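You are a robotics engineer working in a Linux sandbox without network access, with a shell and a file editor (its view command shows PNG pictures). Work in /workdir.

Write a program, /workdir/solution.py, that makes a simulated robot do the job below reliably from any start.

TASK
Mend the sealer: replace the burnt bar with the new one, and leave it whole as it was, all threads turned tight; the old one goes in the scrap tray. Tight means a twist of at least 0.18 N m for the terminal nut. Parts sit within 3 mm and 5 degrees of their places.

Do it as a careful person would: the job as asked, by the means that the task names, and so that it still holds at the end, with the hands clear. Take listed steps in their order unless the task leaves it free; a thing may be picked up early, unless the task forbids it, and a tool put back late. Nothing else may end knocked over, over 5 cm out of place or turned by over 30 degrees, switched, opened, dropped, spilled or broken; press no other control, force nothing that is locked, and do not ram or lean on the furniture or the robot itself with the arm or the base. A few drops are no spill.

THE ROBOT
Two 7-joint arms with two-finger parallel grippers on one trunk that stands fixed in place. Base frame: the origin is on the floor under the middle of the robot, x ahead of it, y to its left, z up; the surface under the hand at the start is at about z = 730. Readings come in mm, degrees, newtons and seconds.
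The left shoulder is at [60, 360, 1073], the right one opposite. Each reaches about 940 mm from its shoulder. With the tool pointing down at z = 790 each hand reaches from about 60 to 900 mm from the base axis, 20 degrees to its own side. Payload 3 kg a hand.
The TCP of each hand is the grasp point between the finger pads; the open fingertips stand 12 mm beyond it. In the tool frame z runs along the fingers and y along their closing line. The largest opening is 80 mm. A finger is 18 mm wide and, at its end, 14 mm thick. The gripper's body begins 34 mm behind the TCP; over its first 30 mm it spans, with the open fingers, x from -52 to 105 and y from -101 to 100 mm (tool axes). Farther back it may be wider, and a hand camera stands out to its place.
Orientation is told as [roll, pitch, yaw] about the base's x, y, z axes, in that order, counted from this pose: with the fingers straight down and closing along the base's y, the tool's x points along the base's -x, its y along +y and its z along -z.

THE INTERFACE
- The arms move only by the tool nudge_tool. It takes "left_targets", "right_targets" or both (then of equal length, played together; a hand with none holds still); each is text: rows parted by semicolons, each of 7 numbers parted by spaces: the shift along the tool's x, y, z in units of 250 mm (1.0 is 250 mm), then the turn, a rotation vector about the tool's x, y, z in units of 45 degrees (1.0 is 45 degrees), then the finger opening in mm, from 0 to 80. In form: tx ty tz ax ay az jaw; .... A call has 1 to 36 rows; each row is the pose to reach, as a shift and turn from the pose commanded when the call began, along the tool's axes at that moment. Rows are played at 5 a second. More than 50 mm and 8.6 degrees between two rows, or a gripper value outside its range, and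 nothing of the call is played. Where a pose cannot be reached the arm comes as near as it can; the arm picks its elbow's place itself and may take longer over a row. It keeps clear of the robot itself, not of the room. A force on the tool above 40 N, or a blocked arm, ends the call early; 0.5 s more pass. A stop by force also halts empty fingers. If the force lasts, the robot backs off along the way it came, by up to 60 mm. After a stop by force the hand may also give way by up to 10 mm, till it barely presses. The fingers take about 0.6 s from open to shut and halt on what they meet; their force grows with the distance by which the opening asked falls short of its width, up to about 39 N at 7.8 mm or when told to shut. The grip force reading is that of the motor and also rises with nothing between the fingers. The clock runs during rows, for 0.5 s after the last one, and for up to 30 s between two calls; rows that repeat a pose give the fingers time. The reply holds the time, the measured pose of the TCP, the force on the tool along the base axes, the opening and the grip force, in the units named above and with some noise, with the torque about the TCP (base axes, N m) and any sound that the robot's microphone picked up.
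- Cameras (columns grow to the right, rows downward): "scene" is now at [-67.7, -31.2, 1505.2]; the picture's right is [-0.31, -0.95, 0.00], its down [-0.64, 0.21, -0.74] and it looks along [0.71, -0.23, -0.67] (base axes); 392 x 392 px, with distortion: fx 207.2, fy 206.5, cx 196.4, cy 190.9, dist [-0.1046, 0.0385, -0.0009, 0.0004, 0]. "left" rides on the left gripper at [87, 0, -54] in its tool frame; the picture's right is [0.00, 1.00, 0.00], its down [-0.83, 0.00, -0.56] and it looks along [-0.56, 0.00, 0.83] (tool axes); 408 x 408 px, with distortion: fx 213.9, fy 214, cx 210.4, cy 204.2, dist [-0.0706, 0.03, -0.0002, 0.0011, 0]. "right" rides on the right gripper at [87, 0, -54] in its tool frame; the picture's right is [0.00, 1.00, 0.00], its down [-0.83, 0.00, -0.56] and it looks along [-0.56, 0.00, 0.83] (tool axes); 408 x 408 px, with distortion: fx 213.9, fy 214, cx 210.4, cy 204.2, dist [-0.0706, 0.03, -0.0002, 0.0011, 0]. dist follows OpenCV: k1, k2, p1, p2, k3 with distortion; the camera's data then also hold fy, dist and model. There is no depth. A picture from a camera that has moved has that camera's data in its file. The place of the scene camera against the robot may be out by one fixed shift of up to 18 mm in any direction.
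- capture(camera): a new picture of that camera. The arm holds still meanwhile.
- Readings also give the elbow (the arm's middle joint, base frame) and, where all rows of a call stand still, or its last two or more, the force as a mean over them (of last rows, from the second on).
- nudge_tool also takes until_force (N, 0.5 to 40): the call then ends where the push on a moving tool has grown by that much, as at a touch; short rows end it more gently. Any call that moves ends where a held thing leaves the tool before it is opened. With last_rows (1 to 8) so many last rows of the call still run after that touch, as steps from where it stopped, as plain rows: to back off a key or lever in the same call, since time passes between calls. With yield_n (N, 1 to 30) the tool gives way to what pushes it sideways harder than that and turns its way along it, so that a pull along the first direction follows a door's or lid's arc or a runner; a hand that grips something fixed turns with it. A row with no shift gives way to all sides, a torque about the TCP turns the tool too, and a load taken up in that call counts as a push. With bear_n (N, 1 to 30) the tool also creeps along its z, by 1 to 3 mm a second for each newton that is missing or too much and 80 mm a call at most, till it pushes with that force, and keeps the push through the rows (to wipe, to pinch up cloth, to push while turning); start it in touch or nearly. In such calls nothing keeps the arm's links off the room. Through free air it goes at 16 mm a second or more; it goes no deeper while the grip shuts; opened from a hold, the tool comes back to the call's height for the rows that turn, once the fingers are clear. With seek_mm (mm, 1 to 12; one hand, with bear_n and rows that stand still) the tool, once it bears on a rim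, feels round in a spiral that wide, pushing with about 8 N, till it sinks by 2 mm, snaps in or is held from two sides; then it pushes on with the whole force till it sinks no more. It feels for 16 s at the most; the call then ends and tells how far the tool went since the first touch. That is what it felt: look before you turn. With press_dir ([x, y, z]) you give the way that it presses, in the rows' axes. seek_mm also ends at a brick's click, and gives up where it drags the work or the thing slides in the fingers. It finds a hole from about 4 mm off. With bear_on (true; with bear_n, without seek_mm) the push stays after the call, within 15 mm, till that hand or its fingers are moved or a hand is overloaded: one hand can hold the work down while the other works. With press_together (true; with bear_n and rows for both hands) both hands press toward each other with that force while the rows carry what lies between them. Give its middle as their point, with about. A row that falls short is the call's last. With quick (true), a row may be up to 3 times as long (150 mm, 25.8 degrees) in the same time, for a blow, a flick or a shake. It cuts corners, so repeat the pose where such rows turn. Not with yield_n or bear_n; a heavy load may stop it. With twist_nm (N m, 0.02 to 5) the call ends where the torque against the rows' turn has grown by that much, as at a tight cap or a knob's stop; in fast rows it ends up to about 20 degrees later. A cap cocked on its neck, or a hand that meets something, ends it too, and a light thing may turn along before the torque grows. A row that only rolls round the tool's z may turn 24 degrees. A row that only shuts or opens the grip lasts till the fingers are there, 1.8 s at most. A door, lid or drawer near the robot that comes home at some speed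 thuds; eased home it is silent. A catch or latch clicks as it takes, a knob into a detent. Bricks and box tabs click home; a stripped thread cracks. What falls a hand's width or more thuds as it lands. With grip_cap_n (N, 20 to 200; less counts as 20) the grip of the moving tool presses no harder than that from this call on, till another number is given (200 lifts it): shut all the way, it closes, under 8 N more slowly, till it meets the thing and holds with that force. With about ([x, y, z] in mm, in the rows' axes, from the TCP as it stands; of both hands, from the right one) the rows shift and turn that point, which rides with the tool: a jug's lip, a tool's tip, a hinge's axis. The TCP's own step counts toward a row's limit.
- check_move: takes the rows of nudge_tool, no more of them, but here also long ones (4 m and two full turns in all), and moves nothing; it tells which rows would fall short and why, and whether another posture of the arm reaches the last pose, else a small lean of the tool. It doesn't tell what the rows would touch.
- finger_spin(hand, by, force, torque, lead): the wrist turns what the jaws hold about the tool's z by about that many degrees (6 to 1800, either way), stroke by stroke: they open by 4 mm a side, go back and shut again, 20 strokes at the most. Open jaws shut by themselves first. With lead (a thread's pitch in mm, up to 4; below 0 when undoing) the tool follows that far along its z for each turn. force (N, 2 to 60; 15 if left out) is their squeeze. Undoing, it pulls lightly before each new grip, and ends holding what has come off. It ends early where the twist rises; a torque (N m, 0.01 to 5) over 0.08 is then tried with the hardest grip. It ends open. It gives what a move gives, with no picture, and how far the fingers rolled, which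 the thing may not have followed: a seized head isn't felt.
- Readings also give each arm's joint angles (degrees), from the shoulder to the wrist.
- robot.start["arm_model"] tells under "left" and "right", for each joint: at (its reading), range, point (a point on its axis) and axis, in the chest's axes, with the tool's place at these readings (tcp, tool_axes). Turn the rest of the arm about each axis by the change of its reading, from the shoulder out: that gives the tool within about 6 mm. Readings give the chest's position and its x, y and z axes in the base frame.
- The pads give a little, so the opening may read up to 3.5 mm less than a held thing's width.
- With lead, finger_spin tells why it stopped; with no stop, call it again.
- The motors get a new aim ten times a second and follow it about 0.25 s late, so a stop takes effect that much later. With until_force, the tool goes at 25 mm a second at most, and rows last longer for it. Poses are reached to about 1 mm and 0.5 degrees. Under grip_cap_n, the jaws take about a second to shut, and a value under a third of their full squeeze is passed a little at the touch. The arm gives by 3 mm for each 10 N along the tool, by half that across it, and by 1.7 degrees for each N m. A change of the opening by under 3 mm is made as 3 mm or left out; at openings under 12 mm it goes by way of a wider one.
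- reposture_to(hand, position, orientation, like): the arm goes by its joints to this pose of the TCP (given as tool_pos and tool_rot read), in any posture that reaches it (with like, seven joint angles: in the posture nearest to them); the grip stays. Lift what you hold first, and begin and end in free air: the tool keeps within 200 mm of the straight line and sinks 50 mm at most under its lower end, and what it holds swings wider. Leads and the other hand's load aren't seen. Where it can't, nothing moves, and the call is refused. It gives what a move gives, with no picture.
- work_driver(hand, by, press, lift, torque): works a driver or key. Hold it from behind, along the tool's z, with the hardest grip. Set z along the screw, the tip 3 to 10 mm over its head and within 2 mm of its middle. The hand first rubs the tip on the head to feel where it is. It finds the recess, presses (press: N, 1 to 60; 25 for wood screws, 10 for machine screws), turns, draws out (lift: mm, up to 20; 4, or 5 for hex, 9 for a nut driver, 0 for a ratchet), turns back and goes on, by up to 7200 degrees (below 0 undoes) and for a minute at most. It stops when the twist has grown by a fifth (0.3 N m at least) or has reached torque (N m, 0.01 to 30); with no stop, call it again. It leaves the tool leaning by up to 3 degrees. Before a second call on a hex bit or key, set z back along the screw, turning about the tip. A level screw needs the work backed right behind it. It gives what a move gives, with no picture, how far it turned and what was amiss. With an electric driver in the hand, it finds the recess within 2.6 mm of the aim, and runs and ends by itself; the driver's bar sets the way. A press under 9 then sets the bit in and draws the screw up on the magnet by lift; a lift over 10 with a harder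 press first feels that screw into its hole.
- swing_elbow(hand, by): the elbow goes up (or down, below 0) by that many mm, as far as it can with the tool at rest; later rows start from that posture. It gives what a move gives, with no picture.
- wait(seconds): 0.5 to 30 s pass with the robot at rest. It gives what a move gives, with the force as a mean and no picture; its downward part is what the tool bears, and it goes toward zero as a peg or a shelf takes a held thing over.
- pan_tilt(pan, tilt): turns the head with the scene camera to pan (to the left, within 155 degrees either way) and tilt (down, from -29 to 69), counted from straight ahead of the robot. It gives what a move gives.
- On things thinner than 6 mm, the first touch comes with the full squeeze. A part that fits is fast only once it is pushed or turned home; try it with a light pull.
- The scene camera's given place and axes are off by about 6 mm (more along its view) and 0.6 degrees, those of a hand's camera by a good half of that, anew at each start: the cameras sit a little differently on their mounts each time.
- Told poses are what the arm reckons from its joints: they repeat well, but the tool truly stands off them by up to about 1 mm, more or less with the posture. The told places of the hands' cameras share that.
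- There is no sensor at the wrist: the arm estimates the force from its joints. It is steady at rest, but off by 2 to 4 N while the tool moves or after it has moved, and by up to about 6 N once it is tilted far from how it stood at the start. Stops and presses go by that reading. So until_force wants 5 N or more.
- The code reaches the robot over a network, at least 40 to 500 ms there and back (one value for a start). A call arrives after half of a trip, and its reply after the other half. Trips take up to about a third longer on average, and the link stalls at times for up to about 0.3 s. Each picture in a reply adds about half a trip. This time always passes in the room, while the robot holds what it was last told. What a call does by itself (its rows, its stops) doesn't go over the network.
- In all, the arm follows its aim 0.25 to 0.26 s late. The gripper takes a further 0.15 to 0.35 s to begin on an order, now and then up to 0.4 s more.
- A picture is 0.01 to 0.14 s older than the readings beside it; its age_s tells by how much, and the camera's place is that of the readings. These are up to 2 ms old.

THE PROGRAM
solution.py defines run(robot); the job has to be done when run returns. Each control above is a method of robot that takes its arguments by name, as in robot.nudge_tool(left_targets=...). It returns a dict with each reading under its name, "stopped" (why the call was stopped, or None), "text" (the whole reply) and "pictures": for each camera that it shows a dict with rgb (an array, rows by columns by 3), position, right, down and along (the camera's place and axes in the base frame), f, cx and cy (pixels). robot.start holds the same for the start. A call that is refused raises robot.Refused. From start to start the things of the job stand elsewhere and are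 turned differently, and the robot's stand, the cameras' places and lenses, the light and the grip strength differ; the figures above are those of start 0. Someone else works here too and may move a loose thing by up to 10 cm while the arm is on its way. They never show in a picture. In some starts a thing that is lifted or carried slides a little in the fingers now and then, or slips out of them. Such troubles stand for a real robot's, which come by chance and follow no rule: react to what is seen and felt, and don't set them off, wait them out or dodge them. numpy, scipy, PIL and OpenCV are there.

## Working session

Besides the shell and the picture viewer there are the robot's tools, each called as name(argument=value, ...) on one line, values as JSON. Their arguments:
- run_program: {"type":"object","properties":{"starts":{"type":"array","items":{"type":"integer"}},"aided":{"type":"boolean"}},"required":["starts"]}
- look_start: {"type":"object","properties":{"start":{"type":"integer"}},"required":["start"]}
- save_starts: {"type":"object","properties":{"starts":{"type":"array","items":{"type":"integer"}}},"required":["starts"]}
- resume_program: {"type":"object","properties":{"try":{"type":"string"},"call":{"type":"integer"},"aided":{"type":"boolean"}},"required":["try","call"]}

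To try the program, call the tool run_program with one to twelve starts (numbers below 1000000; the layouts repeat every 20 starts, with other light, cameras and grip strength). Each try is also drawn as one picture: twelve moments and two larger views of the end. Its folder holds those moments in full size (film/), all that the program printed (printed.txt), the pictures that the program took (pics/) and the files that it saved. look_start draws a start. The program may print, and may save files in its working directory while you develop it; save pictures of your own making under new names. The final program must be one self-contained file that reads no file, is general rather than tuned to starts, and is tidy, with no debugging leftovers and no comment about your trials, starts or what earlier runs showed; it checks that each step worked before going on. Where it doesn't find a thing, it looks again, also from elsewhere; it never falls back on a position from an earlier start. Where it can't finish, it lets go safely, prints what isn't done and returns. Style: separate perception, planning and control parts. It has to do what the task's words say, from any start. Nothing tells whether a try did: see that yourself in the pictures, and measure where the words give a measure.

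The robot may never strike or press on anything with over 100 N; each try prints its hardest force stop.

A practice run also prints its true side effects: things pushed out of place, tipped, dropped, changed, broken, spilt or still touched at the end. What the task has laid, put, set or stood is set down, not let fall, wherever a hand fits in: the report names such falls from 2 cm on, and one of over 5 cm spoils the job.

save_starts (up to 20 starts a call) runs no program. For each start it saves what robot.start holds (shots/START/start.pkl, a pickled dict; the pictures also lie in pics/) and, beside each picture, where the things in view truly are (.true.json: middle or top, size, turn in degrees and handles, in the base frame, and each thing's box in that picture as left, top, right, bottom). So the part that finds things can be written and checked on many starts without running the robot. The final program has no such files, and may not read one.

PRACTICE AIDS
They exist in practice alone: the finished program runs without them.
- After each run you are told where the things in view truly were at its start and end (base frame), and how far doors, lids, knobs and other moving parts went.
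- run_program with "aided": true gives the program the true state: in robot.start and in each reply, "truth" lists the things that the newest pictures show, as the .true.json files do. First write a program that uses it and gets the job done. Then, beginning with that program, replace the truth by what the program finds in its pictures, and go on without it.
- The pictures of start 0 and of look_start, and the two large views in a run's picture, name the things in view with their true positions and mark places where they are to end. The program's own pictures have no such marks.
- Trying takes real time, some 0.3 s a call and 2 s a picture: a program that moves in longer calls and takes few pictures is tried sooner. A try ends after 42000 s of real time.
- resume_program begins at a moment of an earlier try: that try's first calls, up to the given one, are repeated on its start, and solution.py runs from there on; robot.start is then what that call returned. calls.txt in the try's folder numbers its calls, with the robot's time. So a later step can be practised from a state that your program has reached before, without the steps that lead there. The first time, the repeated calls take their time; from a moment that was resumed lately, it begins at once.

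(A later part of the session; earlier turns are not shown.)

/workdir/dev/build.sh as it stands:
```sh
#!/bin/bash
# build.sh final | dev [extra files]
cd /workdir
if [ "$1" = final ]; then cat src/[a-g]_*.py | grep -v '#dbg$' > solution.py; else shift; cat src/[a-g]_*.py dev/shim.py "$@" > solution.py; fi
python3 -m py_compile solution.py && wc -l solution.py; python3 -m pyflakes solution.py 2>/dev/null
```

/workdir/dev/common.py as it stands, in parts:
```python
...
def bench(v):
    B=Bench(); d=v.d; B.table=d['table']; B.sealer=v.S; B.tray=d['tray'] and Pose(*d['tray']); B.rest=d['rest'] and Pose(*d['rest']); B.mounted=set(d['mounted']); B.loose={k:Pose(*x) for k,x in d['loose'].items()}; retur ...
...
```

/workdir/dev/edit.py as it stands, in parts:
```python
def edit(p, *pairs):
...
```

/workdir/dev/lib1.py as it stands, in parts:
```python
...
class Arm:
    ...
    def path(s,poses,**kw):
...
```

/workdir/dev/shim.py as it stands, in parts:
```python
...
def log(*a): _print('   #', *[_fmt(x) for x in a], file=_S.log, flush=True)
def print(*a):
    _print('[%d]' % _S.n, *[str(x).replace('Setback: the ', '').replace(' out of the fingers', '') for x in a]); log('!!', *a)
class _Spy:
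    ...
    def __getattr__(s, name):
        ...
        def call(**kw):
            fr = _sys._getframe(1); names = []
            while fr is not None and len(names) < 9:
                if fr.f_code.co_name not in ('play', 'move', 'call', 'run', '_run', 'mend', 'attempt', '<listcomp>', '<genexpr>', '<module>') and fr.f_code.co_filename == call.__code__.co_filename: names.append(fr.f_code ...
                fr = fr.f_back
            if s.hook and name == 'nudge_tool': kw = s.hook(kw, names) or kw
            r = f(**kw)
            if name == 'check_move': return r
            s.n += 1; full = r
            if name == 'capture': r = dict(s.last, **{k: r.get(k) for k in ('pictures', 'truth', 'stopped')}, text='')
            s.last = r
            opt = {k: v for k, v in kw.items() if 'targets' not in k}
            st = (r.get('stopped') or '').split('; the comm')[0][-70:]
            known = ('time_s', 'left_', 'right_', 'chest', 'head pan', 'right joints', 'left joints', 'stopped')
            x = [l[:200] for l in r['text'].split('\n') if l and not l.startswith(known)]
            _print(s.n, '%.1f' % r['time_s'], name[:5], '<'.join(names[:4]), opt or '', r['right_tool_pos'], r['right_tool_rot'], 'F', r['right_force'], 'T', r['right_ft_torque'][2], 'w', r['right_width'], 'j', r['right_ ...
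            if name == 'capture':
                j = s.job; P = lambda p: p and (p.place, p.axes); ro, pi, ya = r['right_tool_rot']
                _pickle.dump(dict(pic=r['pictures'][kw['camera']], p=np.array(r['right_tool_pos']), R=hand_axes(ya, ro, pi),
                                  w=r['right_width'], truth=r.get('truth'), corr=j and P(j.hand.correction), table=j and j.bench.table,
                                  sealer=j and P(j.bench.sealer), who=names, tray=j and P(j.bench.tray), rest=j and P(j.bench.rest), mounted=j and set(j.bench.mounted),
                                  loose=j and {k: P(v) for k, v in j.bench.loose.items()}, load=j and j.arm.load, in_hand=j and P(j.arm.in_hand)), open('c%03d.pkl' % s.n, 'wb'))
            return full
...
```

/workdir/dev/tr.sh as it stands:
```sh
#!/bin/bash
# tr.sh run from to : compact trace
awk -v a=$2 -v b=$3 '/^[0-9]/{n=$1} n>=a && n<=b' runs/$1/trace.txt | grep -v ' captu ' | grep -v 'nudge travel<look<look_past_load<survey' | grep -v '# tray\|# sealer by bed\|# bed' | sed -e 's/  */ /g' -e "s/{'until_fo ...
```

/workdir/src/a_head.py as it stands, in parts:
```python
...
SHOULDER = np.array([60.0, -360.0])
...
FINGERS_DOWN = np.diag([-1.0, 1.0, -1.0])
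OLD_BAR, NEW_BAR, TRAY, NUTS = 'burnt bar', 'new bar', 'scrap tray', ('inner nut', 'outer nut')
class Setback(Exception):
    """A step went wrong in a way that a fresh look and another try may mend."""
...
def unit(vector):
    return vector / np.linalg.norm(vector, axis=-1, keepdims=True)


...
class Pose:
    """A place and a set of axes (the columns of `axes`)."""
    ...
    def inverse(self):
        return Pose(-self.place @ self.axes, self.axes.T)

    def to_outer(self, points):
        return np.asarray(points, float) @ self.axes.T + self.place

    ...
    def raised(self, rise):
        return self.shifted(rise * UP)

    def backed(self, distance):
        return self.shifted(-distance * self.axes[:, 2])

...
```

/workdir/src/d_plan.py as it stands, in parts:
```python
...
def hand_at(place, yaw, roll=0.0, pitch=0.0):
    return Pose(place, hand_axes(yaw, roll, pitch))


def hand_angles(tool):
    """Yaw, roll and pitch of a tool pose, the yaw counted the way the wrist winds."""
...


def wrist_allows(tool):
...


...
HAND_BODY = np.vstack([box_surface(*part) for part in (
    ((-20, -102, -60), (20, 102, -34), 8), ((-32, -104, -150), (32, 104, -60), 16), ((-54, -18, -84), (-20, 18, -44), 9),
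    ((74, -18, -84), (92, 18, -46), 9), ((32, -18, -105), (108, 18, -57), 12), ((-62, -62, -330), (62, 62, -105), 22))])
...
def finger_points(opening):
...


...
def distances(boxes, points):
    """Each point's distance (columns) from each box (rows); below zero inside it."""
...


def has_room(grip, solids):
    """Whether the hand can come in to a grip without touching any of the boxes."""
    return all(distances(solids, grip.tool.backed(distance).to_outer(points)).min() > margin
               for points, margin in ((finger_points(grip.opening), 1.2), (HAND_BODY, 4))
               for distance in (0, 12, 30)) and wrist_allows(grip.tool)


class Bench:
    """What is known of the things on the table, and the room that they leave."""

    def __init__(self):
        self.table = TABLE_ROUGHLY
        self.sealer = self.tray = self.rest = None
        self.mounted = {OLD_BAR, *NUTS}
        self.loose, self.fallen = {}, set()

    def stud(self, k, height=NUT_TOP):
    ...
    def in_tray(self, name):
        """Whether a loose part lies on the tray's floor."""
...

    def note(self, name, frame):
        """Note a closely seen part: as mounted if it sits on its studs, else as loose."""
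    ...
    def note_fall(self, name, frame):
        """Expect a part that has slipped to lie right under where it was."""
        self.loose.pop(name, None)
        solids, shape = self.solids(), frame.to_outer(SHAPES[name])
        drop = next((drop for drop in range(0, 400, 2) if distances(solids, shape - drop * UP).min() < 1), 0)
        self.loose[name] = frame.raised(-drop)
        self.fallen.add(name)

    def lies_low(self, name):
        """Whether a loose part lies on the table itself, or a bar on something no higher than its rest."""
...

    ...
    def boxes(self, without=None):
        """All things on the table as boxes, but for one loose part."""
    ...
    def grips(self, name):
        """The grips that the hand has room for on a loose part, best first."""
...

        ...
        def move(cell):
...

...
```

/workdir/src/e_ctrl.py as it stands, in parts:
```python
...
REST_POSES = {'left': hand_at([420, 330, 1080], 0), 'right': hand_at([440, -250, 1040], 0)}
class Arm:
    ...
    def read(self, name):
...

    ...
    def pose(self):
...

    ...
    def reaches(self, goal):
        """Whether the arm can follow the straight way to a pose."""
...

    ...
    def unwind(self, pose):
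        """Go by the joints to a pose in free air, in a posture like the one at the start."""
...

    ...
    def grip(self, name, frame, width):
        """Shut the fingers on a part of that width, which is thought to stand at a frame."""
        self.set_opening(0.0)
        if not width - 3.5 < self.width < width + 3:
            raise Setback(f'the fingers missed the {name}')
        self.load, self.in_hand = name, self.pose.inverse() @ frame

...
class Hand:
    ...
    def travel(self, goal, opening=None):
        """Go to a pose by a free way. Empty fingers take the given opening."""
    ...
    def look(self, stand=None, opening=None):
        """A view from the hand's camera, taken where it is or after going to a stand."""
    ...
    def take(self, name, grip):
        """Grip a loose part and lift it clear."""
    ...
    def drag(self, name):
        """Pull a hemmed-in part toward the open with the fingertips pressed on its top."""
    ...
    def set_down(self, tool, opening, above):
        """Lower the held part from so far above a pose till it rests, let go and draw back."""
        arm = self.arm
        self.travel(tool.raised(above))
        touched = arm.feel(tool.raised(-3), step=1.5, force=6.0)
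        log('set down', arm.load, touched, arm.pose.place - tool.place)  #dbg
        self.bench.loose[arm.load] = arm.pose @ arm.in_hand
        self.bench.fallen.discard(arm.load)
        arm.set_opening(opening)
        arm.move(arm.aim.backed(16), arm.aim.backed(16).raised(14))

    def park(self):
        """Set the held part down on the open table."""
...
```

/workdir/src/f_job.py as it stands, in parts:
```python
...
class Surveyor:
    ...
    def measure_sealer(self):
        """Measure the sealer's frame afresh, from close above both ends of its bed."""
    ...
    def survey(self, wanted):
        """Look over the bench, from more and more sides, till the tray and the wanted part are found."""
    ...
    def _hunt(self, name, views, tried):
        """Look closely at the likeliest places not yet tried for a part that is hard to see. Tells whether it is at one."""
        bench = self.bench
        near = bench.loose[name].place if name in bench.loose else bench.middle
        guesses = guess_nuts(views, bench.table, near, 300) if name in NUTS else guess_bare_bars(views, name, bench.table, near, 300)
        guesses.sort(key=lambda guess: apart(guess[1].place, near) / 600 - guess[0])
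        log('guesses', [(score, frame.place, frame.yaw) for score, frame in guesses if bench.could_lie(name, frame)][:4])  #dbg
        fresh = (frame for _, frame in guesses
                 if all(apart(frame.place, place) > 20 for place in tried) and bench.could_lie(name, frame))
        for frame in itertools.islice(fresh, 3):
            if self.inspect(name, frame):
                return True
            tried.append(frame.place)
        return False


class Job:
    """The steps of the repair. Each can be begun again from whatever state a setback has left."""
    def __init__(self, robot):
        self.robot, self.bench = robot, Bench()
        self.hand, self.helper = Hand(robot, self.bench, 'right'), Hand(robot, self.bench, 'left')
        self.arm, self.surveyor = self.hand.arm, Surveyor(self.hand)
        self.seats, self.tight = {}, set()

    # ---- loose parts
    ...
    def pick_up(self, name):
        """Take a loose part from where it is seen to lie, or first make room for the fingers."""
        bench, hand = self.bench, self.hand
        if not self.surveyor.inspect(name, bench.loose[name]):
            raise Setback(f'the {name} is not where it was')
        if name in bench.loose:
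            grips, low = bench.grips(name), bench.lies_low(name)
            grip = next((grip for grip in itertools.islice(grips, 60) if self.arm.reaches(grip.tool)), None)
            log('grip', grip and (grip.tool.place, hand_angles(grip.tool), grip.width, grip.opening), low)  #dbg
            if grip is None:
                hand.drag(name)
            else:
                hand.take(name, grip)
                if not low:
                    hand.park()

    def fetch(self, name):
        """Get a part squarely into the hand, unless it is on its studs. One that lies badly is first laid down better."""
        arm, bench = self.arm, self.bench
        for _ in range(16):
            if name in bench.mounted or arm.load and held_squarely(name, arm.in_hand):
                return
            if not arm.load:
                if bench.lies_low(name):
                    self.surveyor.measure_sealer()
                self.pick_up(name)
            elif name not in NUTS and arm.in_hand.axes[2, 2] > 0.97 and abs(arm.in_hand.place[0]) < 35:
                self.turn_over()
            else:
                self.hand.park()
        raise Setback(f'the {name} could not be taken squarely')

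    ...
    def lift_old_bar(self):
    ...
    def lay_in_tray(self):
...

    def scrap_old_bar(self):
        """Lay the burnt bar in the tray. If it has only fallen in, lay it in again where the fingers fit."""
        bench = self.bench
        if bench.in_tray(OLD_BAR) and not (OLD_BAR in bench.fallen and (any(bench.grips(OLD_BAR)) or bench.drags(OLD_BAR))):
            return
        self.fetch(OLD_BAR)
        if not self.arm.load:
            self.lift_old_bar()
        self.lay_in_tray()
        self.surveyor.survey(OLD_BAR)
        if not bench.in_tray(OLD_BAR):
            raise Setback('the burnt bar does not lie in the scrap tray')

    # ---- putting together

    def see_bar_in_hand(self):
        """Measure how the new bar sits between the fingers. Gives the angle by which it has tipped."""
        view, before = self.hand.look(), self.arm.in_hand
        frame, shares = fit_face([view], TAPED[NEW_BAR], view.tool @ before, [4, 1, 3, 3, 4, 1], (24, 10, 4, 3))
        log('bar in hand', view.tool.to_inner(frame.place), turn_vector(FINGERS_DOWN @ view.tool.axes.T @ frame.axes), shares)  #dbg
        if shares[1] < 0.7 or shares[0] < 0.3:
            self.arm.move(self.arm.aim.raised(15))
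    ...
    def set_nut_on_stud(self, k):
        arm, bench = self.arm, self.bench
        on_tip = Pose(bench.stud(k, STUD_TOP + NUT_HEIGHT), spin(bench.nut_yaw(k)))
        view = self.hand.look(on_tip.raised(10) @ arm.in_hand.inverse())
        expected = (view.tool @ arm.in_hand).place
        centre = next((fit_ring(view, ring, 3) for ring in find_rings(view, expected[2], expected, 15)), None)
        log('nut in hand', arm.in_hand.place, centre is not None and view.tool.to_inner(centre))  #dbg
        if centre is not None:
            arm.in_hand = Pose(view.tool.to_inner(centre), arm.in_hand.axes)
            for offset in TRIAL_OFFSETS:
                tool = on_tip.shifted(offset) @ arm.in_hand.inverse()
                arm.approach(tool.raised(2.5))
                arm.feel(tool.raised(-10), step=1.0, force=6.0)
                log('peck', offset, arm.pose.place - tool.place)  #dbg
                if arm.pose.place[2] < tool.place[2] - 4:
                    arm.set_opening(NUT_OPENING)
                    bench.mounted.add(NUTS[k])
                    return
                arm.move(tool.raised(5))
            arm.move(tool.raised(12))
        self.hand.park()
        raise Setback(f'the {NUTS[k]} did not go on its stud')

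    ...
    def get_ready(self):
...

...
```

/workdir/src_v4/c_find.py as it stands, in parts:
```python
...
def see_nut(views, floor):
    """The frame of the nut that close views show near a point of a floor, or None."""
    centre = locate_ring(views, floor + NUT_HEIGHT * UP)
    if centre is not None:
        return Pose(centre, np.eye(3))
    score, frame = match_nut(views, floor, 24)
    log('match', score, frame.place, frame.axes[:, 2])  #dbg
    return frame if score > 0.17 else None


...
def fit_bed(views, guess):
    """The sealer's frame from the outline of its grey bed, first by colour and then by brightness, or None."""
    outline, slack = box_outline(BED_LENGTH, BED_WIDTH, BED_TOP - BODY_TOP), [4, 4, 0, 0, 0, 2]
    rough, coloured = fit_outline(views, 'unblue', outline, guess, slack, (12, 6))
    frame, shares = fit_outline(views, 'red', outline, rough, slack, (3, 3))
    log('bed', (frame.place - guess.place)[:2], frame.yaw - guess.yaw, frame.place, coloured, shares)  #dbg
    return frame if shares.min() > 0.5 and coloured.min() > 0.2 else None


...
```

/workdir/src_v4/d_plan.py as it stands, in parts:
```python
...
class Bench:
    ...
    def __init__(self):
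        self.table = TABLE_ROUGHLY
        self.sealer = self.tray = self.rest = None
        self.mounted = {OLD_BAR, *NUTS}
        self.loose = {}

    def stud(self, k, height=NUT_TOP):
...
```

View /workdir/v/a.png

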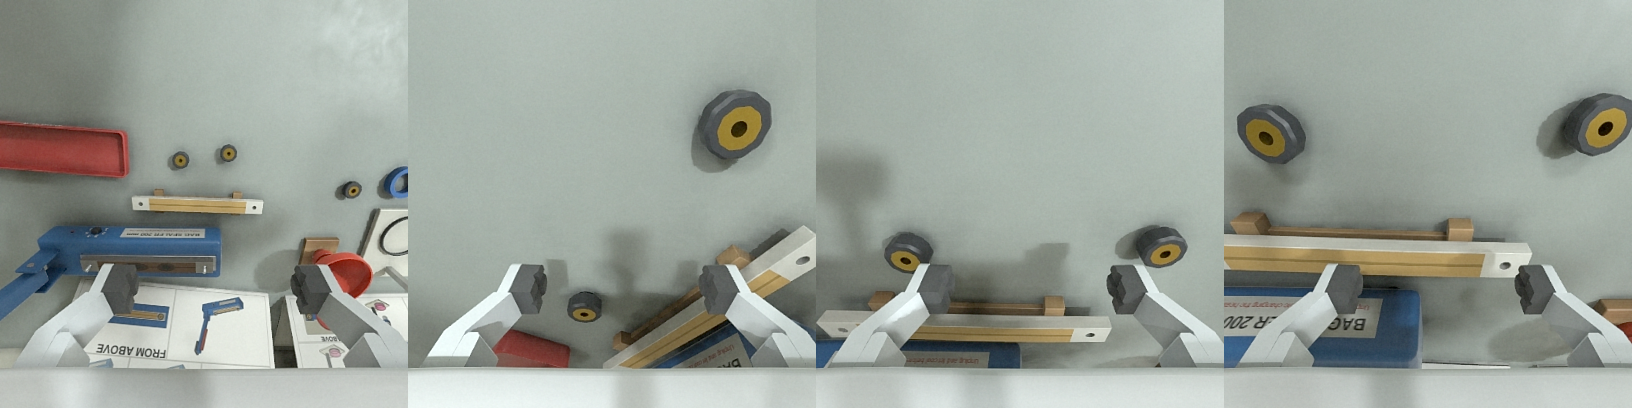

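```bash
cd /workdir; grep -h -B0 '# bed' runs/028_start49/trace.txt runs/028_start44/trace.txt | awk '{print $(NF-3),$(NF-2),$(NF-1),$NF}' | sort | uniq -c | sort -k4 | head -12; awk '/^[0-9]/{n=$1} n>=376 && n<=395' runs/028_start49/trace.txt | grep -v captu | sed -e 's/  */ /g' | cut -c1-170; dev/tr.sh 028_start44 425 468 170 | grep -v 'look<_looks\|measure_sealer'
```

```text
      1 [0.55 0.93] [0.71 0.98]
377 931.9 nudge feel<sight_nut<fit_nut<_experiment {'until_force': 8.0} [638.0, -44.8, 828.1] [0.0, -0.2, -60.2] F [-0.3, 1.4, 2.3] T -0.11 w 44.0 j [81.6, 77.1] 
 # nut on stud 1 [-2.74 0.3 0.33]
379 933.4 nudge fit_nut<_experiment [637.8, -44.1, 846.5] [0.0, -0.1, -60.0] F [-0.1, 0.6, 2.1] T 0.06 w 44.0 j [80.0, 78.0] 
380 935.6 nudge travel<look<measure_sealer<fetch [637.7, -119.2, 856.4] [0.0, 0.2, -85.2] F [-0.5, 2.7, 0.1] T -0.05 w 60.0 j [81.1, 79.2] 
382 941.0 nudge travel<look<measure_sealer<fetch [638.1, -169.2, 855.7] [0.1, -0.1, 90.1] F [-0.4, 1.2, 1.0] T -0.02 w 60.0 j [73.1, 70.4] 
 # bed [-1.78 1.14] 0.49 [ 636.48 -143.23 794.4 ] [0.65 0.95] [0.46 0.96]
 # bed [0.22 3.14] 0.49 [ 636.48 -143.23 794.4 ] [0.61 0.95] [0.46 0.96]
 # !! Setback: the bed of the sealer was not seen.
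384 942.9 nudge set_opening<draw_back<clear_hands<_experiment [638.1, -169.5, 856.0] [0.1, 0.0, 89.8] F [-0.4, 0.7, 1.2] T -0.02 w 68.0 j [73.1, 70.4] 
385 945.0 nudge feel<draw_back<clear_hands<_experiment {'until_force': 12.0} [638.2, -169.3, 881.1] [0.1, -0.1, 89.8] F [-0.2, 0.9, 0.6] T -0.05 w 68.0 j [71.4, 72.6] 
386 949.9 nudge travel<look<look_past_load<survey [468.6, -275.2, 1020.3] [-0.1, 9.8, 0.1] F [0.3, 1.4, 0.2] T 0.01 w 80.0 j [57.7, 97.8] 
388 953.0 nudge travel<look<look_past_load<survey [467.2, -35.0, 1020.0] [-0.2, 9.9, 0.2] F [-1.0, 0.0, 0.4] T -0.13 w 80.0 j [68.0, 104.2] 
390 955.2 nudge travel<look<look_past_load<survey [568.2, -145.0, 1020.4] [0.2, 25.2, 0.2] F [1.2, 0.5, 0.4] T -0.05 w 80.0 j [58.9, 115.1] 
 # sealer by bed ([-2. -4. 0.] 90.10)
 # tray [ 475.8 -348.21 752.4 ] 109.14 [0.89 0.99]
 # bar burnt bar [0.84 0.71 0.42] ([ 478.81 -346.31 742.22] 109.33 1.86) [1. 0.98]
 # rest [459.18 -41.07 742.4 ] 78.04
 # guesses ((0.93 [ 368.7 -343.4 745.4] 0.00) (0.47 [ 370.2 -340.4 745.4] 0.00) (0.39 [ 467.7 -316.4 745.4] 0.00) (0.40 [ 485.7 -367.4 745.4] 0.00))
392 965.7 nudge travel<look<_looks<_look_at_nut [368.3, -343.7, 785.3] [0.3, 0.1, -59.7] F [-0.6, 1.6, 1.1] T -0.04 w 80.0 j [102.4, 74.8] 
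394 969.7 nudge travel<look<_looks<_look_at_nut [368.9, -343.2, 775.2] [0.0, 0.3, 60.3] F [-0.3, 0.0, 1.2] T 0.05 w 80.0 j [104.9, 77.1] 
425 1128.2 feel<take<pick_up<fetch uf10.0 [437.5, -96.6, 756.6] [0.0, 0.0, 0.2] F [-1.5, 0.0, 0.0] w 26.9 j [72.7, 36.6] 
426 1135.3 travel<look<set_nut_on_stud<fit_nut [686.0, -95.1, 839.4] [0.0, 0.0, 0.2] F [-1.2, 2.0, 1.5] w 26.9 j [55.3, 60.3] 
 # nut in hand [-0.47 0.07 -0.96] [-3.39 -0.08 0.44]
428 1136.4 feel<approach<set_nut_on_stud<fit_nut uf8.0 [683.2, -95.3, 834.3] [0.0, 0.0, 0.2] F [0.0, 1.1, 1.1] w 26.9 j [55.7, 59.6] 
429 1138.5 feel<set_nut_on_stud<fit_nut<_experiment uf6.0 [683.4, -95.3, 831.0] [0.0, 0.0, 0.2] F [0.6, 0.7, 1.1] w 26.9 j [56.0, 59.5] 8 the TOUCH 
 # peck [0 0 0] [ 0.39 -0.21 -0.94]
430 1139.3 set_nut_on_stud<fit_nut<_experiment [683.1, -95.4, 836.8] [0.0, 0.1, 0.2] F [0.4, 0.8, -1.7] w 26.9 j [55.7, 59.9] 
431 1140.1 feel<approach<set_nut_on_stud<fit_nut uf8.0 [683.4, -95.4, 834.6] [0.0, 0.0, 0.7] F [0.1, 0.1, 1.5] w 26.9 j [55.7, 59.7] 
432 1140.9 approach<set_nut_on_stud<fit_nut<_experiment [683.3, -95.5, 834.5] [0.0, 0.0, 0.7] F [0.0, 0.2, 1.5] w 26.9 j [55.8, 59.7] 
433 1141.6 approach<set_nut_on_stud<fit_nut<_experiment [683.3, -95.5, 834.5] [0.0, 0.0, 0.2] F [-0.2, 0.6, 1.5] w 26.9 j [55.8, 59.7] 
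434 1142.4 approach<set_nut_on_stud<fit_nut<_experiment [683.3, -95.5, 834.4] [0.0, 0.0, 0.2] F [-0.1, 0.3, 1.7] w 26.9 j [55.8, 59.7] 
435 1143.2 approach<set_nut_on_stud<fit_nut<_experiment [682.4, -94.7, 834.2] [0.0, 0.0, 0.2] F [-0.5, -0.1, 1.6] w 26.9 j [55.8, 59.7] 
436 1145.4 feel<set_nut_on_stud<fit_nut<_experiment uf6.0 [682.3, -94.8, 831.0] [0.0, 0.1, 0.2] F [-0.8, 0.1, 2.0] w 26.9 j [56.1, 59.5] 8 the TOUCH 
 # peck [0 0 0] [-0.71 0.29 -0.94]
437 1146.2 set_nut_on_stud<fit_nut<_experiment [682.9, -95.4, 836.3] [0.0, 0.1, 0.7] F [0.4, 0.9, 1.1] w 26.9 j [55.7, 59.9] 
438 1146.9 feel<approach<set_nut_on_stud<fit_nut uf8.0 [684.2, -94.8, 834.3] [0.0, 0.1, 0.7] F [0.1, -0.8, 1.5] w 26.9 j [55.8, 59.9] 
439 1147.7 approach<set_nut_on_stud<fit_nut<_experiment [684.1, -94.8, 834.4] [0.0, 0.1, 0.2] F [0.2, -0.7, 1.8] w 26.9 j [55.9, 59.9] 
440 1148.5 approach<set_nut_on_stud<fit_nut<_experiment [684.1, -94.9, 834.4] [0.0, 0.1, 0.2] F [0.0, -0.7, 1.9] w 26.9 j [55.9, 59.9] 
441 1151.2 feel<set_nut_on_stud<fit_nut<_experiment uf6.0 [685.4, -94.8, 829.6] [0.0, 0.0, 0.2] F [-0.3, 0.6, 3.4] w 26.9 j [56.2, 59.7] 11 the TOUCH 
 # peck [1 0 0] [ 1.39 0.29 -2.34]
442 1151.9 set_nut_on_stud<fit_nut<_experiment [684.3, -95.6, 836.8] [0.0, 0.1, 0.2] F [-0.5, -0.8, -1.2] w 26.9 j [55.8, 60.1] 
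443 1152.7 feel<approach<set_nut_on_stud<fit_nut uf8.0 [682.0, -94.4, 834.5] [0.0, 0.0, 0.7] F [-0.1, -0.5, 0.1] w 26.9 j [56.0, 59.7] 
444 1153.7 approach<set_nut_on_stud<fit_nut<_experiment [682.1, -94.6, 834.6] [0.0, 0.1, 0.7] F [0.1, -0.5, 0.3] w 26.9 j [56.0, 59.8] 
445 1154.4 approach<set_nut_on_stud<fit_nut<_experiment [681.6, -95.6, 834.7] [0.0, 0.0, 0.2] F [-1.6, 0.0, 0.7] w 26.9 j [56.1, 59.7] 
446 1155.2 approach<set_nut_on_stud<fit_nut<_experiment [681.6, -95.7, 834.6] [0.0, 0.1, 0.2] F [-1.5, 0.1, 0.7] w 26.9 j [56.1, 59.7] 
447 1156.0 approach<set_nut_on_stud<fit_nut<_experiment [682.0, -94.6, 834.4] [0.0, 0.1, 0.2] F [-2.2, 0.0, 0.8] w 26.9 j [56.0, 59.8] 
448 1158.1 feel<set_nut_on_stud<fit_nut<_experiment uf6.0 [682.6, -95.0, 831.1] [0.0, 0.1, 0.2] F [-1.7, 0.4, 1.8] w 26.9 j [56.3, 59.7] 8 the TOUCH 
 # peck [-1 0 0] [ 0.59 0.09 -0.84]
449 1158.8 set_nut_on_stud<fit_nut<_experiment [682.5, -95.4, 836.5] [0.0, 0.0, 0.7] F [0.2, 0.8, 0.4] w 26.9 j [56.0, 59.9] 
450 1159.6 feel<approach<set_nut_on_stud<fit_nut uf8.0 [682.9, -94.6, 834.6] [0.0, 0.0, 0.6] F [0.2, 0.5, 1.3] w 26.9 j [56.1, 59.8] 
451 1160.4 approach<set_nut_on_stud<fit_nut<_experiment [683.5, -94.0, 834.5] [0.0, 0.0, 0.1] F [0.3, 0.5, 0.9] w 26.9 j [56.2, 59.9] 
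452 1161.2 approach<set_nut_on_stud<fit_nut<_experiment [683.5, -93.9, 834.5] [0.0, 0.0, 0.1] F [0.3, 0.4, 0.9] w 26.9 j [56.2, 59.9] 
453 1161.9 approach<set_nut_on_stud<fit_nut<_experiment [682.6, -94.0, 834.5] [0.1, 0.0, 0.7] F [1.4, 0.6, 1.1] w 26.9 j [56.2, 59.8] 
454 1162.7 approach<set_nut_on_stud<fit_nut<_experiment [682.6, -94.4, 834.3] [0.0, 0.0, 0.6] F [1.1, 0.0, 1.3] w 26.9 j [56.2, 59.8] 
455 1164.7 feel<set_nut_on_stud<fit_nut<_experiment uf6.0 [682.6, -94.1, 831.0] [0.0, 0.0, 0.6] F [1.6, 1.0, 2.6] w 26.9 j [56.4, 59.6] 7 the TOUCH 
 # peck [0 1 0] [-0.41 -0.01 -0.94]
456 1165.5 set_nut_on_stud<fit_nut<_experiment [682.9, -93.3, 837.6] [0.0, 0.0, 0.2] F [-0.2, 0.1, 0.3] w 26.9 j [56.0, 60.2] 
457 1166.2 feel<approach<set_nut_on_stud<fit_nut uf8.0 [683.1, -95.7, 834.8] [0.1, 0.0, 0.1] F [0.0, 0.2, 0.9] w 26.9 j [56.3, 59.9] 
458 1167.0 approach<set_nut_on_stud<fit_nut<_experiment [683.1, -95.9, 834.6] [0.0, 0.0, 0.1] F [-0.2, -0.1, 0.8] w 26.9 j [56.3, 59.9] 
459 1169.0 feel<set_nut_on_stud<fit_nut<_experiment uf6.0 [682.9, -96.0, 831.2] [0.0, 0.0, 0.6] F [-0.3, 0.6, 2.4] w 26.9 j [56.5, 59.6] 7 the TOUCH 
 # peck [ 0 -1 0] [-0.11 0.09 -0.74]
460 1169.8 set_nut_on_stud<fit_nut<_experiment [682.8, -96.2, 836.6] [0.0, 0.0, 0.6] F [1.9, -0.6, 0.9] w 26.9 j [56.2, 60.0] 
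461 1170.5 set_nut_on_stud<fit_nut<_experiment [682.9, -96.5, 843.7] [0.0, 0.0, 0.6] F [1.2, -0.1, -0.4] w 26.9 j [55.8, 60.5] 
462 1177.6 travel<set_down<park<set_nut_on_stud [513.4, -276.0, 762.0] [-0.2, -0.1, 0.3] F [0.7, -1.3, 1.6] w 26.9 j [72.7, 37.7] 
463 1181.0 feel<set_down<park<set_nut_on_stud uf6.0 [514.2, -275.5, 744.3] [-0.2, 0.0, 0.2] F [-0.5, -0.8, 3.9] w 26.9 j [75.4, 37.2] 
 # set down outer nut False [ 0.61 0.12 -1.64]
464 1182.2 set_opening<set_down<park<set_nut_on_stud [514.4, -275.7, 743.4] [-0.2, 0.0, 0.2] F [0.8, -0.2, 2.1] w 43.8 j [75.6, 37.2] 
465 1183.8 set_down<park<set_nut_on_stud<fit_nut [513.9, -275.7, 772.5] [-0.2, 0.0, 0.2] F [0.2, -0.3, -3.0] w 43.8 j [71.2, 38.6] 
 # !! Setback: the outer nut did not go on its stud.
466 1185.1 set_opening<draw_back<clear_hands<_experiment [513.7, -275.5, 772.6] [-0.2, 0.0, 0.2] F [0.3, 0.2, -2.6] w 51.8 j [71.1, 38.6] 
467 1187.1 feel<draw_back<clear_hands<_experiment uf12.0 [514.0, -275.9, 797.7] [-0.2, 0.0, 0.3] F [0.7, -0.4, -0.5] w 51.8 j [67.1, 39.9] awk: cmd. line:1: (FILENAME=- FNR=2) fatal: attempt to access field -2
```

```bash
cd /workdir; python3 - <<'E'
import sys; sys.path.insert(0,'dev')
from edit import edit
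edit('c_find.py',("return frame if score > 0.17 else None","return frame if score > 0.26 else None"),
("return frame if shares.min() > 0.5 and coloured.min() > 0.2 else None","return frame if shares[0] > 0.3 and shares[1] > 0.5 and coloured.min() > 0.2 else None"))
edit('d_plan.py',
("        self.loose, self.fallen = {}, set()\n","        self.loose = {}\n"),
("        self.fallen.add(name)\n",""),
(('def has_room(grip, solids):','class Bench:'),'''def has_room(grip, solids):
    """Whether the hand can come in to a grip and shut without touching any of the boxes."""
    coming = [(grip.tool.backed(distance), points, margin) for points, margin in ((finger_points(grip.opening), 1.2), (HAND_BODY, 4))
              for distance in (0, 12, 30)]
    return all(distances(solids, tool.to_outer(points)).min() > margin
               for tool, points, margin in coming + [(grip.tool, finger_points(grip.width), 1.2)]) and wrist_allows(grip.tool)


def alike(one, other):
    """Whether two hand poses put the fingers in about the same places."""
    return np.linalg.norm(one.place - other.place) < 25 and abs(one.axes[:, 1] @ other.axes[:, 1]) > 0.98


'''))
edit('e_ctrl.py',("        self.bench.fallen.discard(arm.load)\n",""),
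("self.width < width + 3:","self.width < width + 1.3:"))
edit('f_job.py',
(("    def scrap_old_bar(self):","    # ---- putting together"),'''    def scrap_old_bar(self):
        if not self.bench.in_tray(OLD_BAR):
            self.fetch(OLD_BAR)
            if not self.arm.load:
                self.lift_old_bar()
            self.lay_in_tray()
            self.surveyor.survey(OLD_BAR)
            if not self.bench.in_tray(OLD_BAR):
                raise Setback('the burnt bar does not lie in the scrap tray')

'''),
("for frame in itertools.islice(fresh, 3):","for frame in itertools.islice(fresh, len(views) // 3):"),
("        self.seats, self.tight = {}, set()\n","        self.seats, self.tight, self.missed = {}, set(), []\n"),
(("        if name in bench.loose:\n            grips, low","    def fetch(self, name):"),'''        if name in bench.mounted:
            return
        low = bench.lies_low(name)
        untried = (grip for grip in bench.grips(name) if not any(alike(grip.tool, tool) for tool in self.missed))
        grip = next((grip for grip in itertools.islice(untried, 60) if self.arm.reaches(grip.tool)), None)
        log('grip', grip and (grip.tool.place, hand_angles(grip.tool), grip.width, grip.opening), low)  #dbg
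        if grip is None:
            self.missed.clear()
            hand.drag(name)
            self.surveyor.survey(name)
        else:
            self.missed.append(grip.tool)
            hand.take(name, grip)
            self.missed.clear()
            if not low:
                hand.park()

'''),
('''        view = self.hand.look(on_tip.raised(10) @ arm.in_hand.inverse())''','''        arm.in_hand = Pose(arm.in_hand.place, FINGERS_DOWN)
        view = self.hand.look(on_tip.raised(10) @ arm.in_hand.inverse())'''))
E
sed -i "s/'j', r\['right_joint angles'\]\[4:6\],/'j', r['right_joint angles'][4:6], 'e%.0f' % _side(r),/" dev/shim.py
cat >> dev/shim.py <<'E'
def _side(r):
    d = unit(np.array(r['right_tool_pos'][:2]) - SHOULDER); e = np.array(r['right_elbow'][:2]) - SHOULDER
    return d[0] * e[1] - d[1] * e[0]
E
cat > /tmp/x7.py <<'E'

def _experiment(robot):
    job = Job(robot); arm, bench, hand = job.arm, job.bench, job.hand
    job.get_ready()
    def meas(tag):
        S = bench.sealer
        job.surveyor.measure_sealer(); print(tag, bench.sealer.place - S.place, bench.sealer.yaw - S.yaw, arm.read('joint angles'), arm.read('elbow'), _side(arm.reply).round()); bench.sealer = S
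    meas('nominal')
    arm.note(robot.swing_elbow(hand='right', by=300)); meas('top')
    for rep in range(2):
        hand.travel(hand_at((360, -345, 790), 90))
        for p in ((360, -345, 748), (400, -420, 760), (359, -345, 790), (359, -345, 748), (390, -300, 780)): arm.move(hand_at(p, 90, -5 * rep))
        meas('drifted')
        arm.note(robot.swing_elbow(hand='right', by=300)); print(arm.read('joint angles'), arm.read('elbow'), arm.pose.place - arm.aim.place); meas('swung')
E
dev/build.sh dev /tmp/x7.py
```

```text
1831 solution.py
```

run_program(starts=[3], aided=true)

```text
start 3: the program ran to its end; ended at 81 s after 36 calls; force stops 0; side effects: none; picture: runs/029_start3/film.png
truly, at the start (base frame, mm): new bar middle [507.0, -140.0, 747.0], turned -94.0 degrees; terminal nut middle [638.0, -145.0, 811.0], turned -90.0 degrees; terminal nut middle [638.0, -345.0, 811.0], turned -90.0 degrees; burnt bar middle [638.0, -245.0, 799.0], turned -90.0 degrees; sealer scrap top [492.0, -412.0, 734.0], turned -73.0 degrees; sealer press arm middle [638.0, -448.0, 987.0], turned to 100.0 degrees (shut 0.0, open 100.0); scrap tray middle [492.0, -412.0, 741.0], turned -73.0 degrees; filling funnel middle [658.0, 90.0, 782.0], turned -90.0 degrees; thumb nut middle [518.0, 120.0, 737.0], turned -90.0 degrees; bar rest middle [507.0, -140.0, 736.0], turned -94.0 degrees; funnel rest middle [658.0, 90.0, 745.0], turned -90.0 degrees; bag sealer middle [635.0, -281.0, 788.0], turned -90.0 degrees; ring arm middle [503.0, 248.0, 738.0], turned 0.0 degrees; filling stand base middle [638.0, 250.0, 819.0], turned -90.0 degrees; spacer sleeve middle [583.0, 375.0, 797.0], turned -90.0 degrees
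truly, at the end (base frame, mm): new bar middle [507.0, -140.0, 747.0], turned -94.0 degrees; terminal nut middle [638.0, -145.0, 811.0], turned -90.0 degrees; terminal nut middle [638.0, -345.0, 811.0], turned -90.0 degrees; burnt bar middle [638.0, -245.0, 799.0], turned -90.0 degrees; sealer scrap top [492.0, -412.0, 734.0], turned -73.0 degrees; bag sealer middle [635.0, -281.0, 788.0], turned -90.0 degrees; sealer leaflet middle [859.0, -239.0, 863.0], turned -84.0 degrees; sealer press arm middle [638.0, -448.0, 987.0], turned to 100.0 degrees (shut 0.0, open 100.0); bar rest middle [507.0, -140.0, 736.0], turned -94.0 degrees; scrap tray middle [492.0, -412.0, 741.0], turned -73.0 degrees; spacer sleeve middle [583.0, 375.0, 797.0], turned -90.0 degrees; bag spout middle [528.0, 445.0, 763.0], turned -90.0 degrees; ring arm middle [503.0, 248.0, 738.0], turned 0.0 degrees; filling funnel middle [658.0, 90.0, 782.0], turned -90.0 degrees; funnel rest middle [658.0, 90.0, 745.0], turned -90.0 degrees; filling stand base middle [638.0, 250.0, 819.0], turned -90.0 degrees
truly, parts that move: sealer press arm turns from 0 (shut) to 100 (open) degrees: 100 at the start, 100 to 100 on the way, 100 at the end
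[35] nominal [0.07 0.12 0.  ] 0.037912707870987106 [-11.1, 25.9, 20.1, 119.5, -14.5, 36.9, -71.5] [269.0, -372.1, 1323.1] -44.0
[36] ~~~~~~~~~~~~~~~~^^^^
  File "solution.py", line 1826, in _experiment
    arm.note(robot.swing_elbow(hand='right', by=300)); meas('top')
    ~~~~~~~~^^^^^^^^^^^^^^^^^^^^^^^^^^^^^^^^^^^^^^^^^
  File "solution.py", line 1054, in note
    raise Setback('the arm fell short of a pose')
<run_path>.arm fell short of a pose
```

```bash
cd /workdir; tail -22 runs/029_start3/trace.txt | grep -a 'swing' | cut -c1-500; sed -i "s/arm.note(robot.swing_elbow(hand='right', by=300))/arm.reply = robot.swing_elbow(hand='right', by=300)/" /tmp/x7.py; dev/build.sh dev /tmp/x7.py
```

```text
36 80.9 swing _experiment {'hand': 'right', 'by': 300} [636.8, -268.7, 856.1] [0.1, 0.0, 90.1] F [-0.1, 1.0, 1.0] T 0.07 w 60.0 j [-14.5, 36.9] e-45  ['right hand out of reach, approached as far as the arm can: row 1']
    arm.note(robot.swing_elbow(hand='right', by=300)); meas('top')
    arm.note(robot.swing_elbow(hand='right', by=300)); meas('top')
1831 solution.py
```

run_program(starts=[3], aided=true)

```text
start 3: the program ran to its end; ended at 176 s after 70 calls; force stops 0; side effects: none; picture: runs/030_start3/film.png
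truly, at the start (base frame, mm): new bar middle [507.0, -140.0, 747.0], turned -94.0 degrees; terminal nut middle [638.0, -145.0, 811.0], turned -90.0 degrees; terminal nut middle [638.0, -345.0, 811.0], turned -90.0 degrees; burnt bar middle [638.0, -245.0, 799.0], turned -90.0 degrees; sealer scrap top [492.0, -412.0, 734.0], turned -73.0 degrees; sealer press arm middle [638.0, -448.0, 987.0], turned to 100.0 degrees (shut 0.0, open 100.0); scrap tray middle [492.0, -412.0, 741.0], turned -73.0 degrees; filling funnel middle [658.0, 90.0, 782.0], turned -90.0 degrees; thumb nut middle [518.0, 120.0, 737.0], turned -90.0 degrees; bar rest middle [507.0, -140.0, 736.0], turned -94.0 degrees; funnel rest middle [658.0, 90.0, 745.0], turned -90.0 degrees; bag sealer middle [635.0, -281.0, 788.0], turned -90.0 degrees; ring arm middle [503.0, 248.0, 738.0], turned 0.0 degrees; filling stand base middle [638.0, 250.0, 819.0], turned -90.0 degrees; spacer sleeve middle [583.0, 375.0, 797.0], turned -90.0 degrees
truly, at the end (base frame, mm): new bar middle [507.0, -140.0, 747.0], turned -94.0 degrees; terminal nut middle [638.0, -145.0, 811.0], turned -90.0 degrees; terminal nut middle [638.0, -345.0, 811.0], turned -90.0 degrees; burnt bar middle [638.0, -245.0, 799.0], turned -90.0 degrees; sealer scrap top [492.0, -412.0, 734.0], turned -73.0 degrees; bag sealer middle [635.0, -281.0, 788.0], turned -90.0 degrees; sealer leaflet middle [859.0, -239.0, 863.0], turned -84.0 degrees; bar rest middle [507.0, -140.0, 736.0], turned -94.0 degrees; sealer press arm middle [638.0, -448.0, 987.0], turned to 100.0 degrees (shut 0.0, open 100.0); scrap tray middle [492.0, -412.0, 741.0], turned -73.0 degrees; spacer sleeve middle [583.0, 375.0, 797.0], turned -90.0 degrees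; bag spout middle [528.0, 445.0, 763.0], turned -90.0 degrees; ring arm middle [503.0, 248.0, 738.0], turned 0.0 degrees; filling funnel middle [658.0, 90.0, 782.0], turned -90.0 degrees; funnel rest middle [658.0, 90.0, 745.0], turned -90.0 degrees; filling stand base middle [638.0, 250.0, 819.0], turned -90.0 degrees
truly, parts that move: sealer press arm turns from 0 (shut) to 100 (open) degrees: 100 at the start, 100 to 100 on the way, 100 at the end
[35] nominal [0.03 0.12 0.  ] 0.020166587370525235 [-11.2, 26.0, 20.2, 119.6, -14.5, 36.7, -71.5] [270.0, -373.2, 1323.1] -46.0
[40] top [0.02 0.11 0.  ] 0.0882351231475269 [-10.2, 25.9, 19.4, 119.6, -14.5, 36.6, -71.3] [270.1, -370.0, 1323.1] -43.0
[50] drifted [-0.08  0.16  0.  ] 0.037708928009806186 [-10.2, 25.8, 19.1, 119.7, -13.4, 36.5, -72.2] [268.9, -370.1, 1324.0] -43.0
[51] [-10.2, 25.8, 19.1, 119.7, -13.4, 36.5, -71.9] [268.9, -370.1, 1324.0] [ 0.13 -0.29  0.02]
[55] swung [-0.03  0.04  0.  ] 0.0728927651733784 [-9.8, 25.7, 18.7, 119.8, -13.4, 36.4, -72.6] [268.9, -369.2, 1323.9] -42.0
[65] drifted [0.   0.08 0.  ] 0.08404503525250107 [-7.7, 25.5, 16.7, 119.7, -11.7, 36.4, -73.4] [269.1, -364.2, 1323.9] -37.0
[66] [-7.6, 25.6, 16.6, 119.7, -11.7, 36.4, -73.1] [269.1, -364.2, 1323.9] [ 0.05  0.67 -0.44]
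[70] swung [-0.12  0.1   0.  ] 0.037261061457215305 [-7.9, 25.6, 16.8, 119.6, -12.0, 36.6, -73.5] [269.0, -364.9, 1324.2] -38.0
```

```bash
cd /workdir; for s in 41 49 44; do python3 - <<E
import re
L=[l for l in open('runs/028_start$s/trace.txt') if l[0].isdigit() and 'captu' not in l]
J=[float(re.search(r' j \[([-0-9.]+)',l).group(1)) for l in L]
i=next(i for i,j in enumerate(J) if j>40)
for l in L[i-4:i+2]: print(re.sub(r' F .*? w',' w',l.strip())[:170])
print()
E
done; head -3 runs/028_start41/calls.txt | cut -c1-300
```

```text
258 711.8 nudge travel<look<measure_sealer<fetch  [686.9, -119.9, 856.4] [0.1, -0.1, -85.1] w 59.5 j [-13.5, 45.6]
260 716.9 nudge travel<look<measure_sealer<fetch  [688.2, -170.7, 856.3] [0.0, 0.1, 90.0] w 59.5 j [-39.9, 51.4]
262 725.1 nudge travel<look<_looks<_look_at_bar  [458.5, -336.3, 832.8] [0.0, 0.1, 85.4] w 79.4 j [29.5, 21.1]
263 726.1 nudge travel<look<_looks<_look_at_bar  [459.3, -336.2, 811.9] [0.0, 0.1, 85.5] w 79.4 j [39.4, 19.6]
265 727.8 nudge travel<look<_looks<_look_at_bar  [513.7, -340.9, 806.7] [0.1, 0.1, 85.4] w 79.4 j [42.5, 25.3]
267 730.4 nudge travel<take<pick_up<fetch  [476.8, -401.7, 781.9] [-11.4, 2.2, 85.7] w 31.2 j [84.9, 7.0]

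86 273.4 nudge set_down<park<pick_up<fetch  [368.5, -344.7, 774.6] [0.0, 0.0, -0.1] w 43.7 j [-0.9, -0.7]
87 280.4 nudge travel<look<measure_sealer<fetch  [638.3, -119.6, 856.3] [-0.2, -0.1, -84.9] w 59.7 j [11.3, 40.7]
89 285.9 nudge travel<look<measure_sealer<fetch  [637.9, -170.7, 856.5] [-0.3, 0.0, 90.0] w 59.7 j [-13.0, 38.4]
91 295.4 nudge travel<look<_looks<_look_at_nut  [507.8, -221.6, 856.9] [0.3, 0.1, -60.0] w 79.8 j [3.8, 26.2]
92 304.9 nudge travel<look<_looks<_look_at_nut  [367.2, -344.5, 785.2] [-0.2, 0.1, -59.9] w 79.8 j [102.4, 76.4]
94 309.0 nudge travel<look<_looks<_look_at_nut  [368.2, -344.7, 775.7] [0.1, 0.0, 60.2] w 79.8 j [104.2, 75.0]

355 988.2 nudge travel<look<measure_sealer<fetch  [687.4, -169.7, 857.0] [-0.1, 0.0, -84.6] w 59.5 j [37.5, 50.6]
357 993.4 nudge travel<look<measure_sealer<fetch  [687.3, -219.6, 856.5] [-0.2, -0.1, 90.3] w 59.5 j [33.9, 47.1]
359 998.0 nudge travel<look<_looks<_look_at_bar  [500.5, -122.5, 818.0] [-0.1, -0.2, 90.9] w 79.7 j [35.0, 28.6]
361 999.7 nudge travel<look<_looks<_look_at_bar  [555.9, -121.2, 818.4] [0.0, -0.1, 90.9] w 79.7 j [36.0, 34.2]
363 1001.6 nudge travel<take<pick_up<fetch  [528.6, -97.3, 781.1] [0.0, -0.1, 90.8] w 39.7 j [40.9, 29.7]
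364 1003.8 nudge feel<approach<take<pick_up {'until_force': 8.0} [528.3, -96.8, 752.7] [0.0, -0.1, 90.8] w 39.7 j [46.5, 28.6]

1 2.1 s nudge_tool
2 2.2 s capture
3 5.1 s nudge_tool
```

```bash
cd /workdir; cat > /tmp/x7.py <<'E'

def _experiment(robot):
    job = Job(robot); arm, bench, hand = job.arm, job.bench, job.hand
    job.get_ready()
    def meas(tag):
        S = bench.sealer
        job.surveyor.measure_sealer(); print(tag, bench.sealer.place - S.place, round(bench.sealer.yaw - S.yaw, 2), arm.read('joint angles'), arm.read('elbow'), _side(arm.reply).round()); bench.sealer = S
    meas('nominal')
    for rep in range(2):
        for yaw in (-60, 60, 0): hand.travel(hand_at((360, -345, 775), yaw))
        hand.travel(hand_at((360, -345, 745), 0))
        meas('drifted')
        if rep: arm.reply = robot.swing_elbow(hand='right', by=300)
        else: hand.travel(REST_POSES['right']); arm.unwind(REST_POSES['right'])
        print(arm.read('joint angles'), arm.read('elbow'), arm.pose.place - arm.aim.place); meas('swung')
E
dev/build.sh dev /tmp/x7.py
```

```text
1832 solution.py
```

run_program(starts=[49], aided=true)

```text
start 49: the program ran to its end; ended at 84 s after 37 calls; force stops 0; side effects: none; picture: runs/031_start49/film.png
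truly, at the start (base frame, mm): new bar middle [459.0, -40.0, 747.0], turned -102.0 degrees; terminal nut middle [638.0, -45.0, 811.0], turned -90.0 degrees; terminal nut middle [638.0, -245.0, 811.0], turned -90.0 degrees; burnt bar middle [638.0, -145.0, 799.0], turned -90.0 degrees; sealer scrap top [475.0, -350.0, 734.0], turned -71.0 degrees; sealer press arm middle [638.0, -348.0, 987.0], turned to 100.0 degrees (shut 0.0, open 100.0); filling funnel middle [658.0, 190.0, 782.0], turned -90.0 degrees; scrap tray middle [475.0, -350.0, 741.0], turned -71.0 degrees; funnel rest middle [658.0, 190.0, 745.0], turned -90.0 degrees; thumb nut middle [518.0, 220.0, 737.0], turned -90.0 degrees; bag sealer middle [635.0, -181.0, 788.0], turned -90.0 degrees; bar rest middle [459.0, -40.0, 736.0], turned -102.0 degrees; filling stand base middle [638.0, 350.0, 819.0], turned -90.0 degrees; ring arm middle [503.0, 348.0, 738.0], turned 0.0 degrees; sealer leaflet middle [825.0, -136.0, 863.0], turned -82.0 degrees
truly, at the end (base frame, mm): new bar middle [459.0, -40.0, 747.0], turned -102.0 degrees; terminal nut middle [638.0, -45.0, 811.0], turned -90.0 degrees; terminal nut middle [638.0, -245.0, 811.0], turned -90.0 degrees; burnt bar middle [638.0, -145.0, 799.0], turned -90.0 degrees; sealer scrap top [475.0, -350.0, 734.0], turned -71.0 degrees; scrap tray middle [475.0, -350.0, 741.0], turned -71.0 degrees; sealer press arm middle [638.0, -348.0, 987.0], turned to 100.0 degrees (shut 0.0, open 100.0); ring arm middle [503.0, 348.0, 738.0], turned 0.0 degrees; bar rest middle [459.0, -40.0, 736.0], turned -102.0 degrees; spacer sleeve middle [583.0, 475.0, 797.0], turned -90.0 degrees; bag sealer middle [635.0, -181.0, 788.0], turned -90.0 degrees; thumb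 nut middle [518.0, 220.0, 737.0], turned -90.0 degrees; bag spout middle [528.0, 545.0, 763.0], turned -90.0 degrees; filling funnel middle [658.0, 190.0, 782.0], turned -90.0 degrees; filling stand base middle [638.0, 350.0, 819.0], turned -90.0 degrees; funnel rest middle [658.0, 190.0, 745.0], turned -90.0 degrees
truly, parts that move: sealer press arm turns from 0 (shut) to 100 (open) degrees: 100 at the start, 100 to 100 on the way, 100 at the end
[35] nominal [-0.06 -0.06  0.  ] -0.1 [-1.3, 29.2, 20.1, 114.2, -15.9, 39.0, -61.4] [282.0, -337.0, 1311.1] -48.0
[37]  pose in poses[:-1]], **options)
           ~~~~~~~~~^^^^^^^^^^^^^^^^^^^^^^^^^^^^^^^^^^^^^^^^^^^^^^^^^^^^^
  File "solution.py", line 1068, in play
    self.note(reply)
    ~~~~~~~~~^^^^^^^
  File "solution.py", line 1054, in note
    raise Setback('the arm fell short of a pose')
<run_path>.arm fell short of a pose
```

```bash
cd /workdir; dev/tr.sh 031_start49 35 37 300 | head -4; dev/tr.sh 028_start49 91 96 260
```

```text
 # !! nominal [-0.06 -0.06 0. ] -0.10 (-1.30 29.20 20.10 114.20 -15.90 39.00 -61.40) (282.00 -337.00 1311.10) -48.00
36 77.7 travel<_experiment [508.9, -219.2, 857.1] [0.0, -0.1, -60.1] F [1.3, -0.4, 0.1] w 60.0 j [1.9, 26.8] e6 
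37 83.5 travel<_experiment [319.0, -340.3, 855.6] [0.2, -0.1, -59.9] F [-1.3, 0.8, 0.1] w 60.0 j [86.3, 72.6] e295 ['right hand out of reach, approached as far as the arm can: row 20 (row 20: joint 4 at its end (1 is at the shoulder); short by 10.0 mm and 0.0 degrees)']
 # !! pose in poses[:-1]], **options)
91 295.4 travel<look<_looks<_look_at_nut [507.8, -221.6, 856.9] [0.3, 0.1, -60.0] F [0.3, -0.9, 1.2] w 79.8 j [3.8, 26.2] 
92 304.9 travel<look<_looks<_look_at_nut [367.2, -344.5, 785.2] [-0.2, 0.1, -59.9] F [0.4, 0.3, 1.8] w 79.8 j [102.4, 76.4] 
94 309.0 travel<look<_looks<_look_at_nut [368.2, -344.7, 775.7] [0.1, 0.0, 60.2] F [-0.2, -1.6, 0.4] w 79.8 j [104.2, 75.0] 
96 311.7 travel<look<_looks<_look_at_nut [367.9, -345.1, 775.8] [0.2, -0.2, -0.2] F [0.1, 1.3, 0.3] w 79.8 j [102.5, 69.7] 
```

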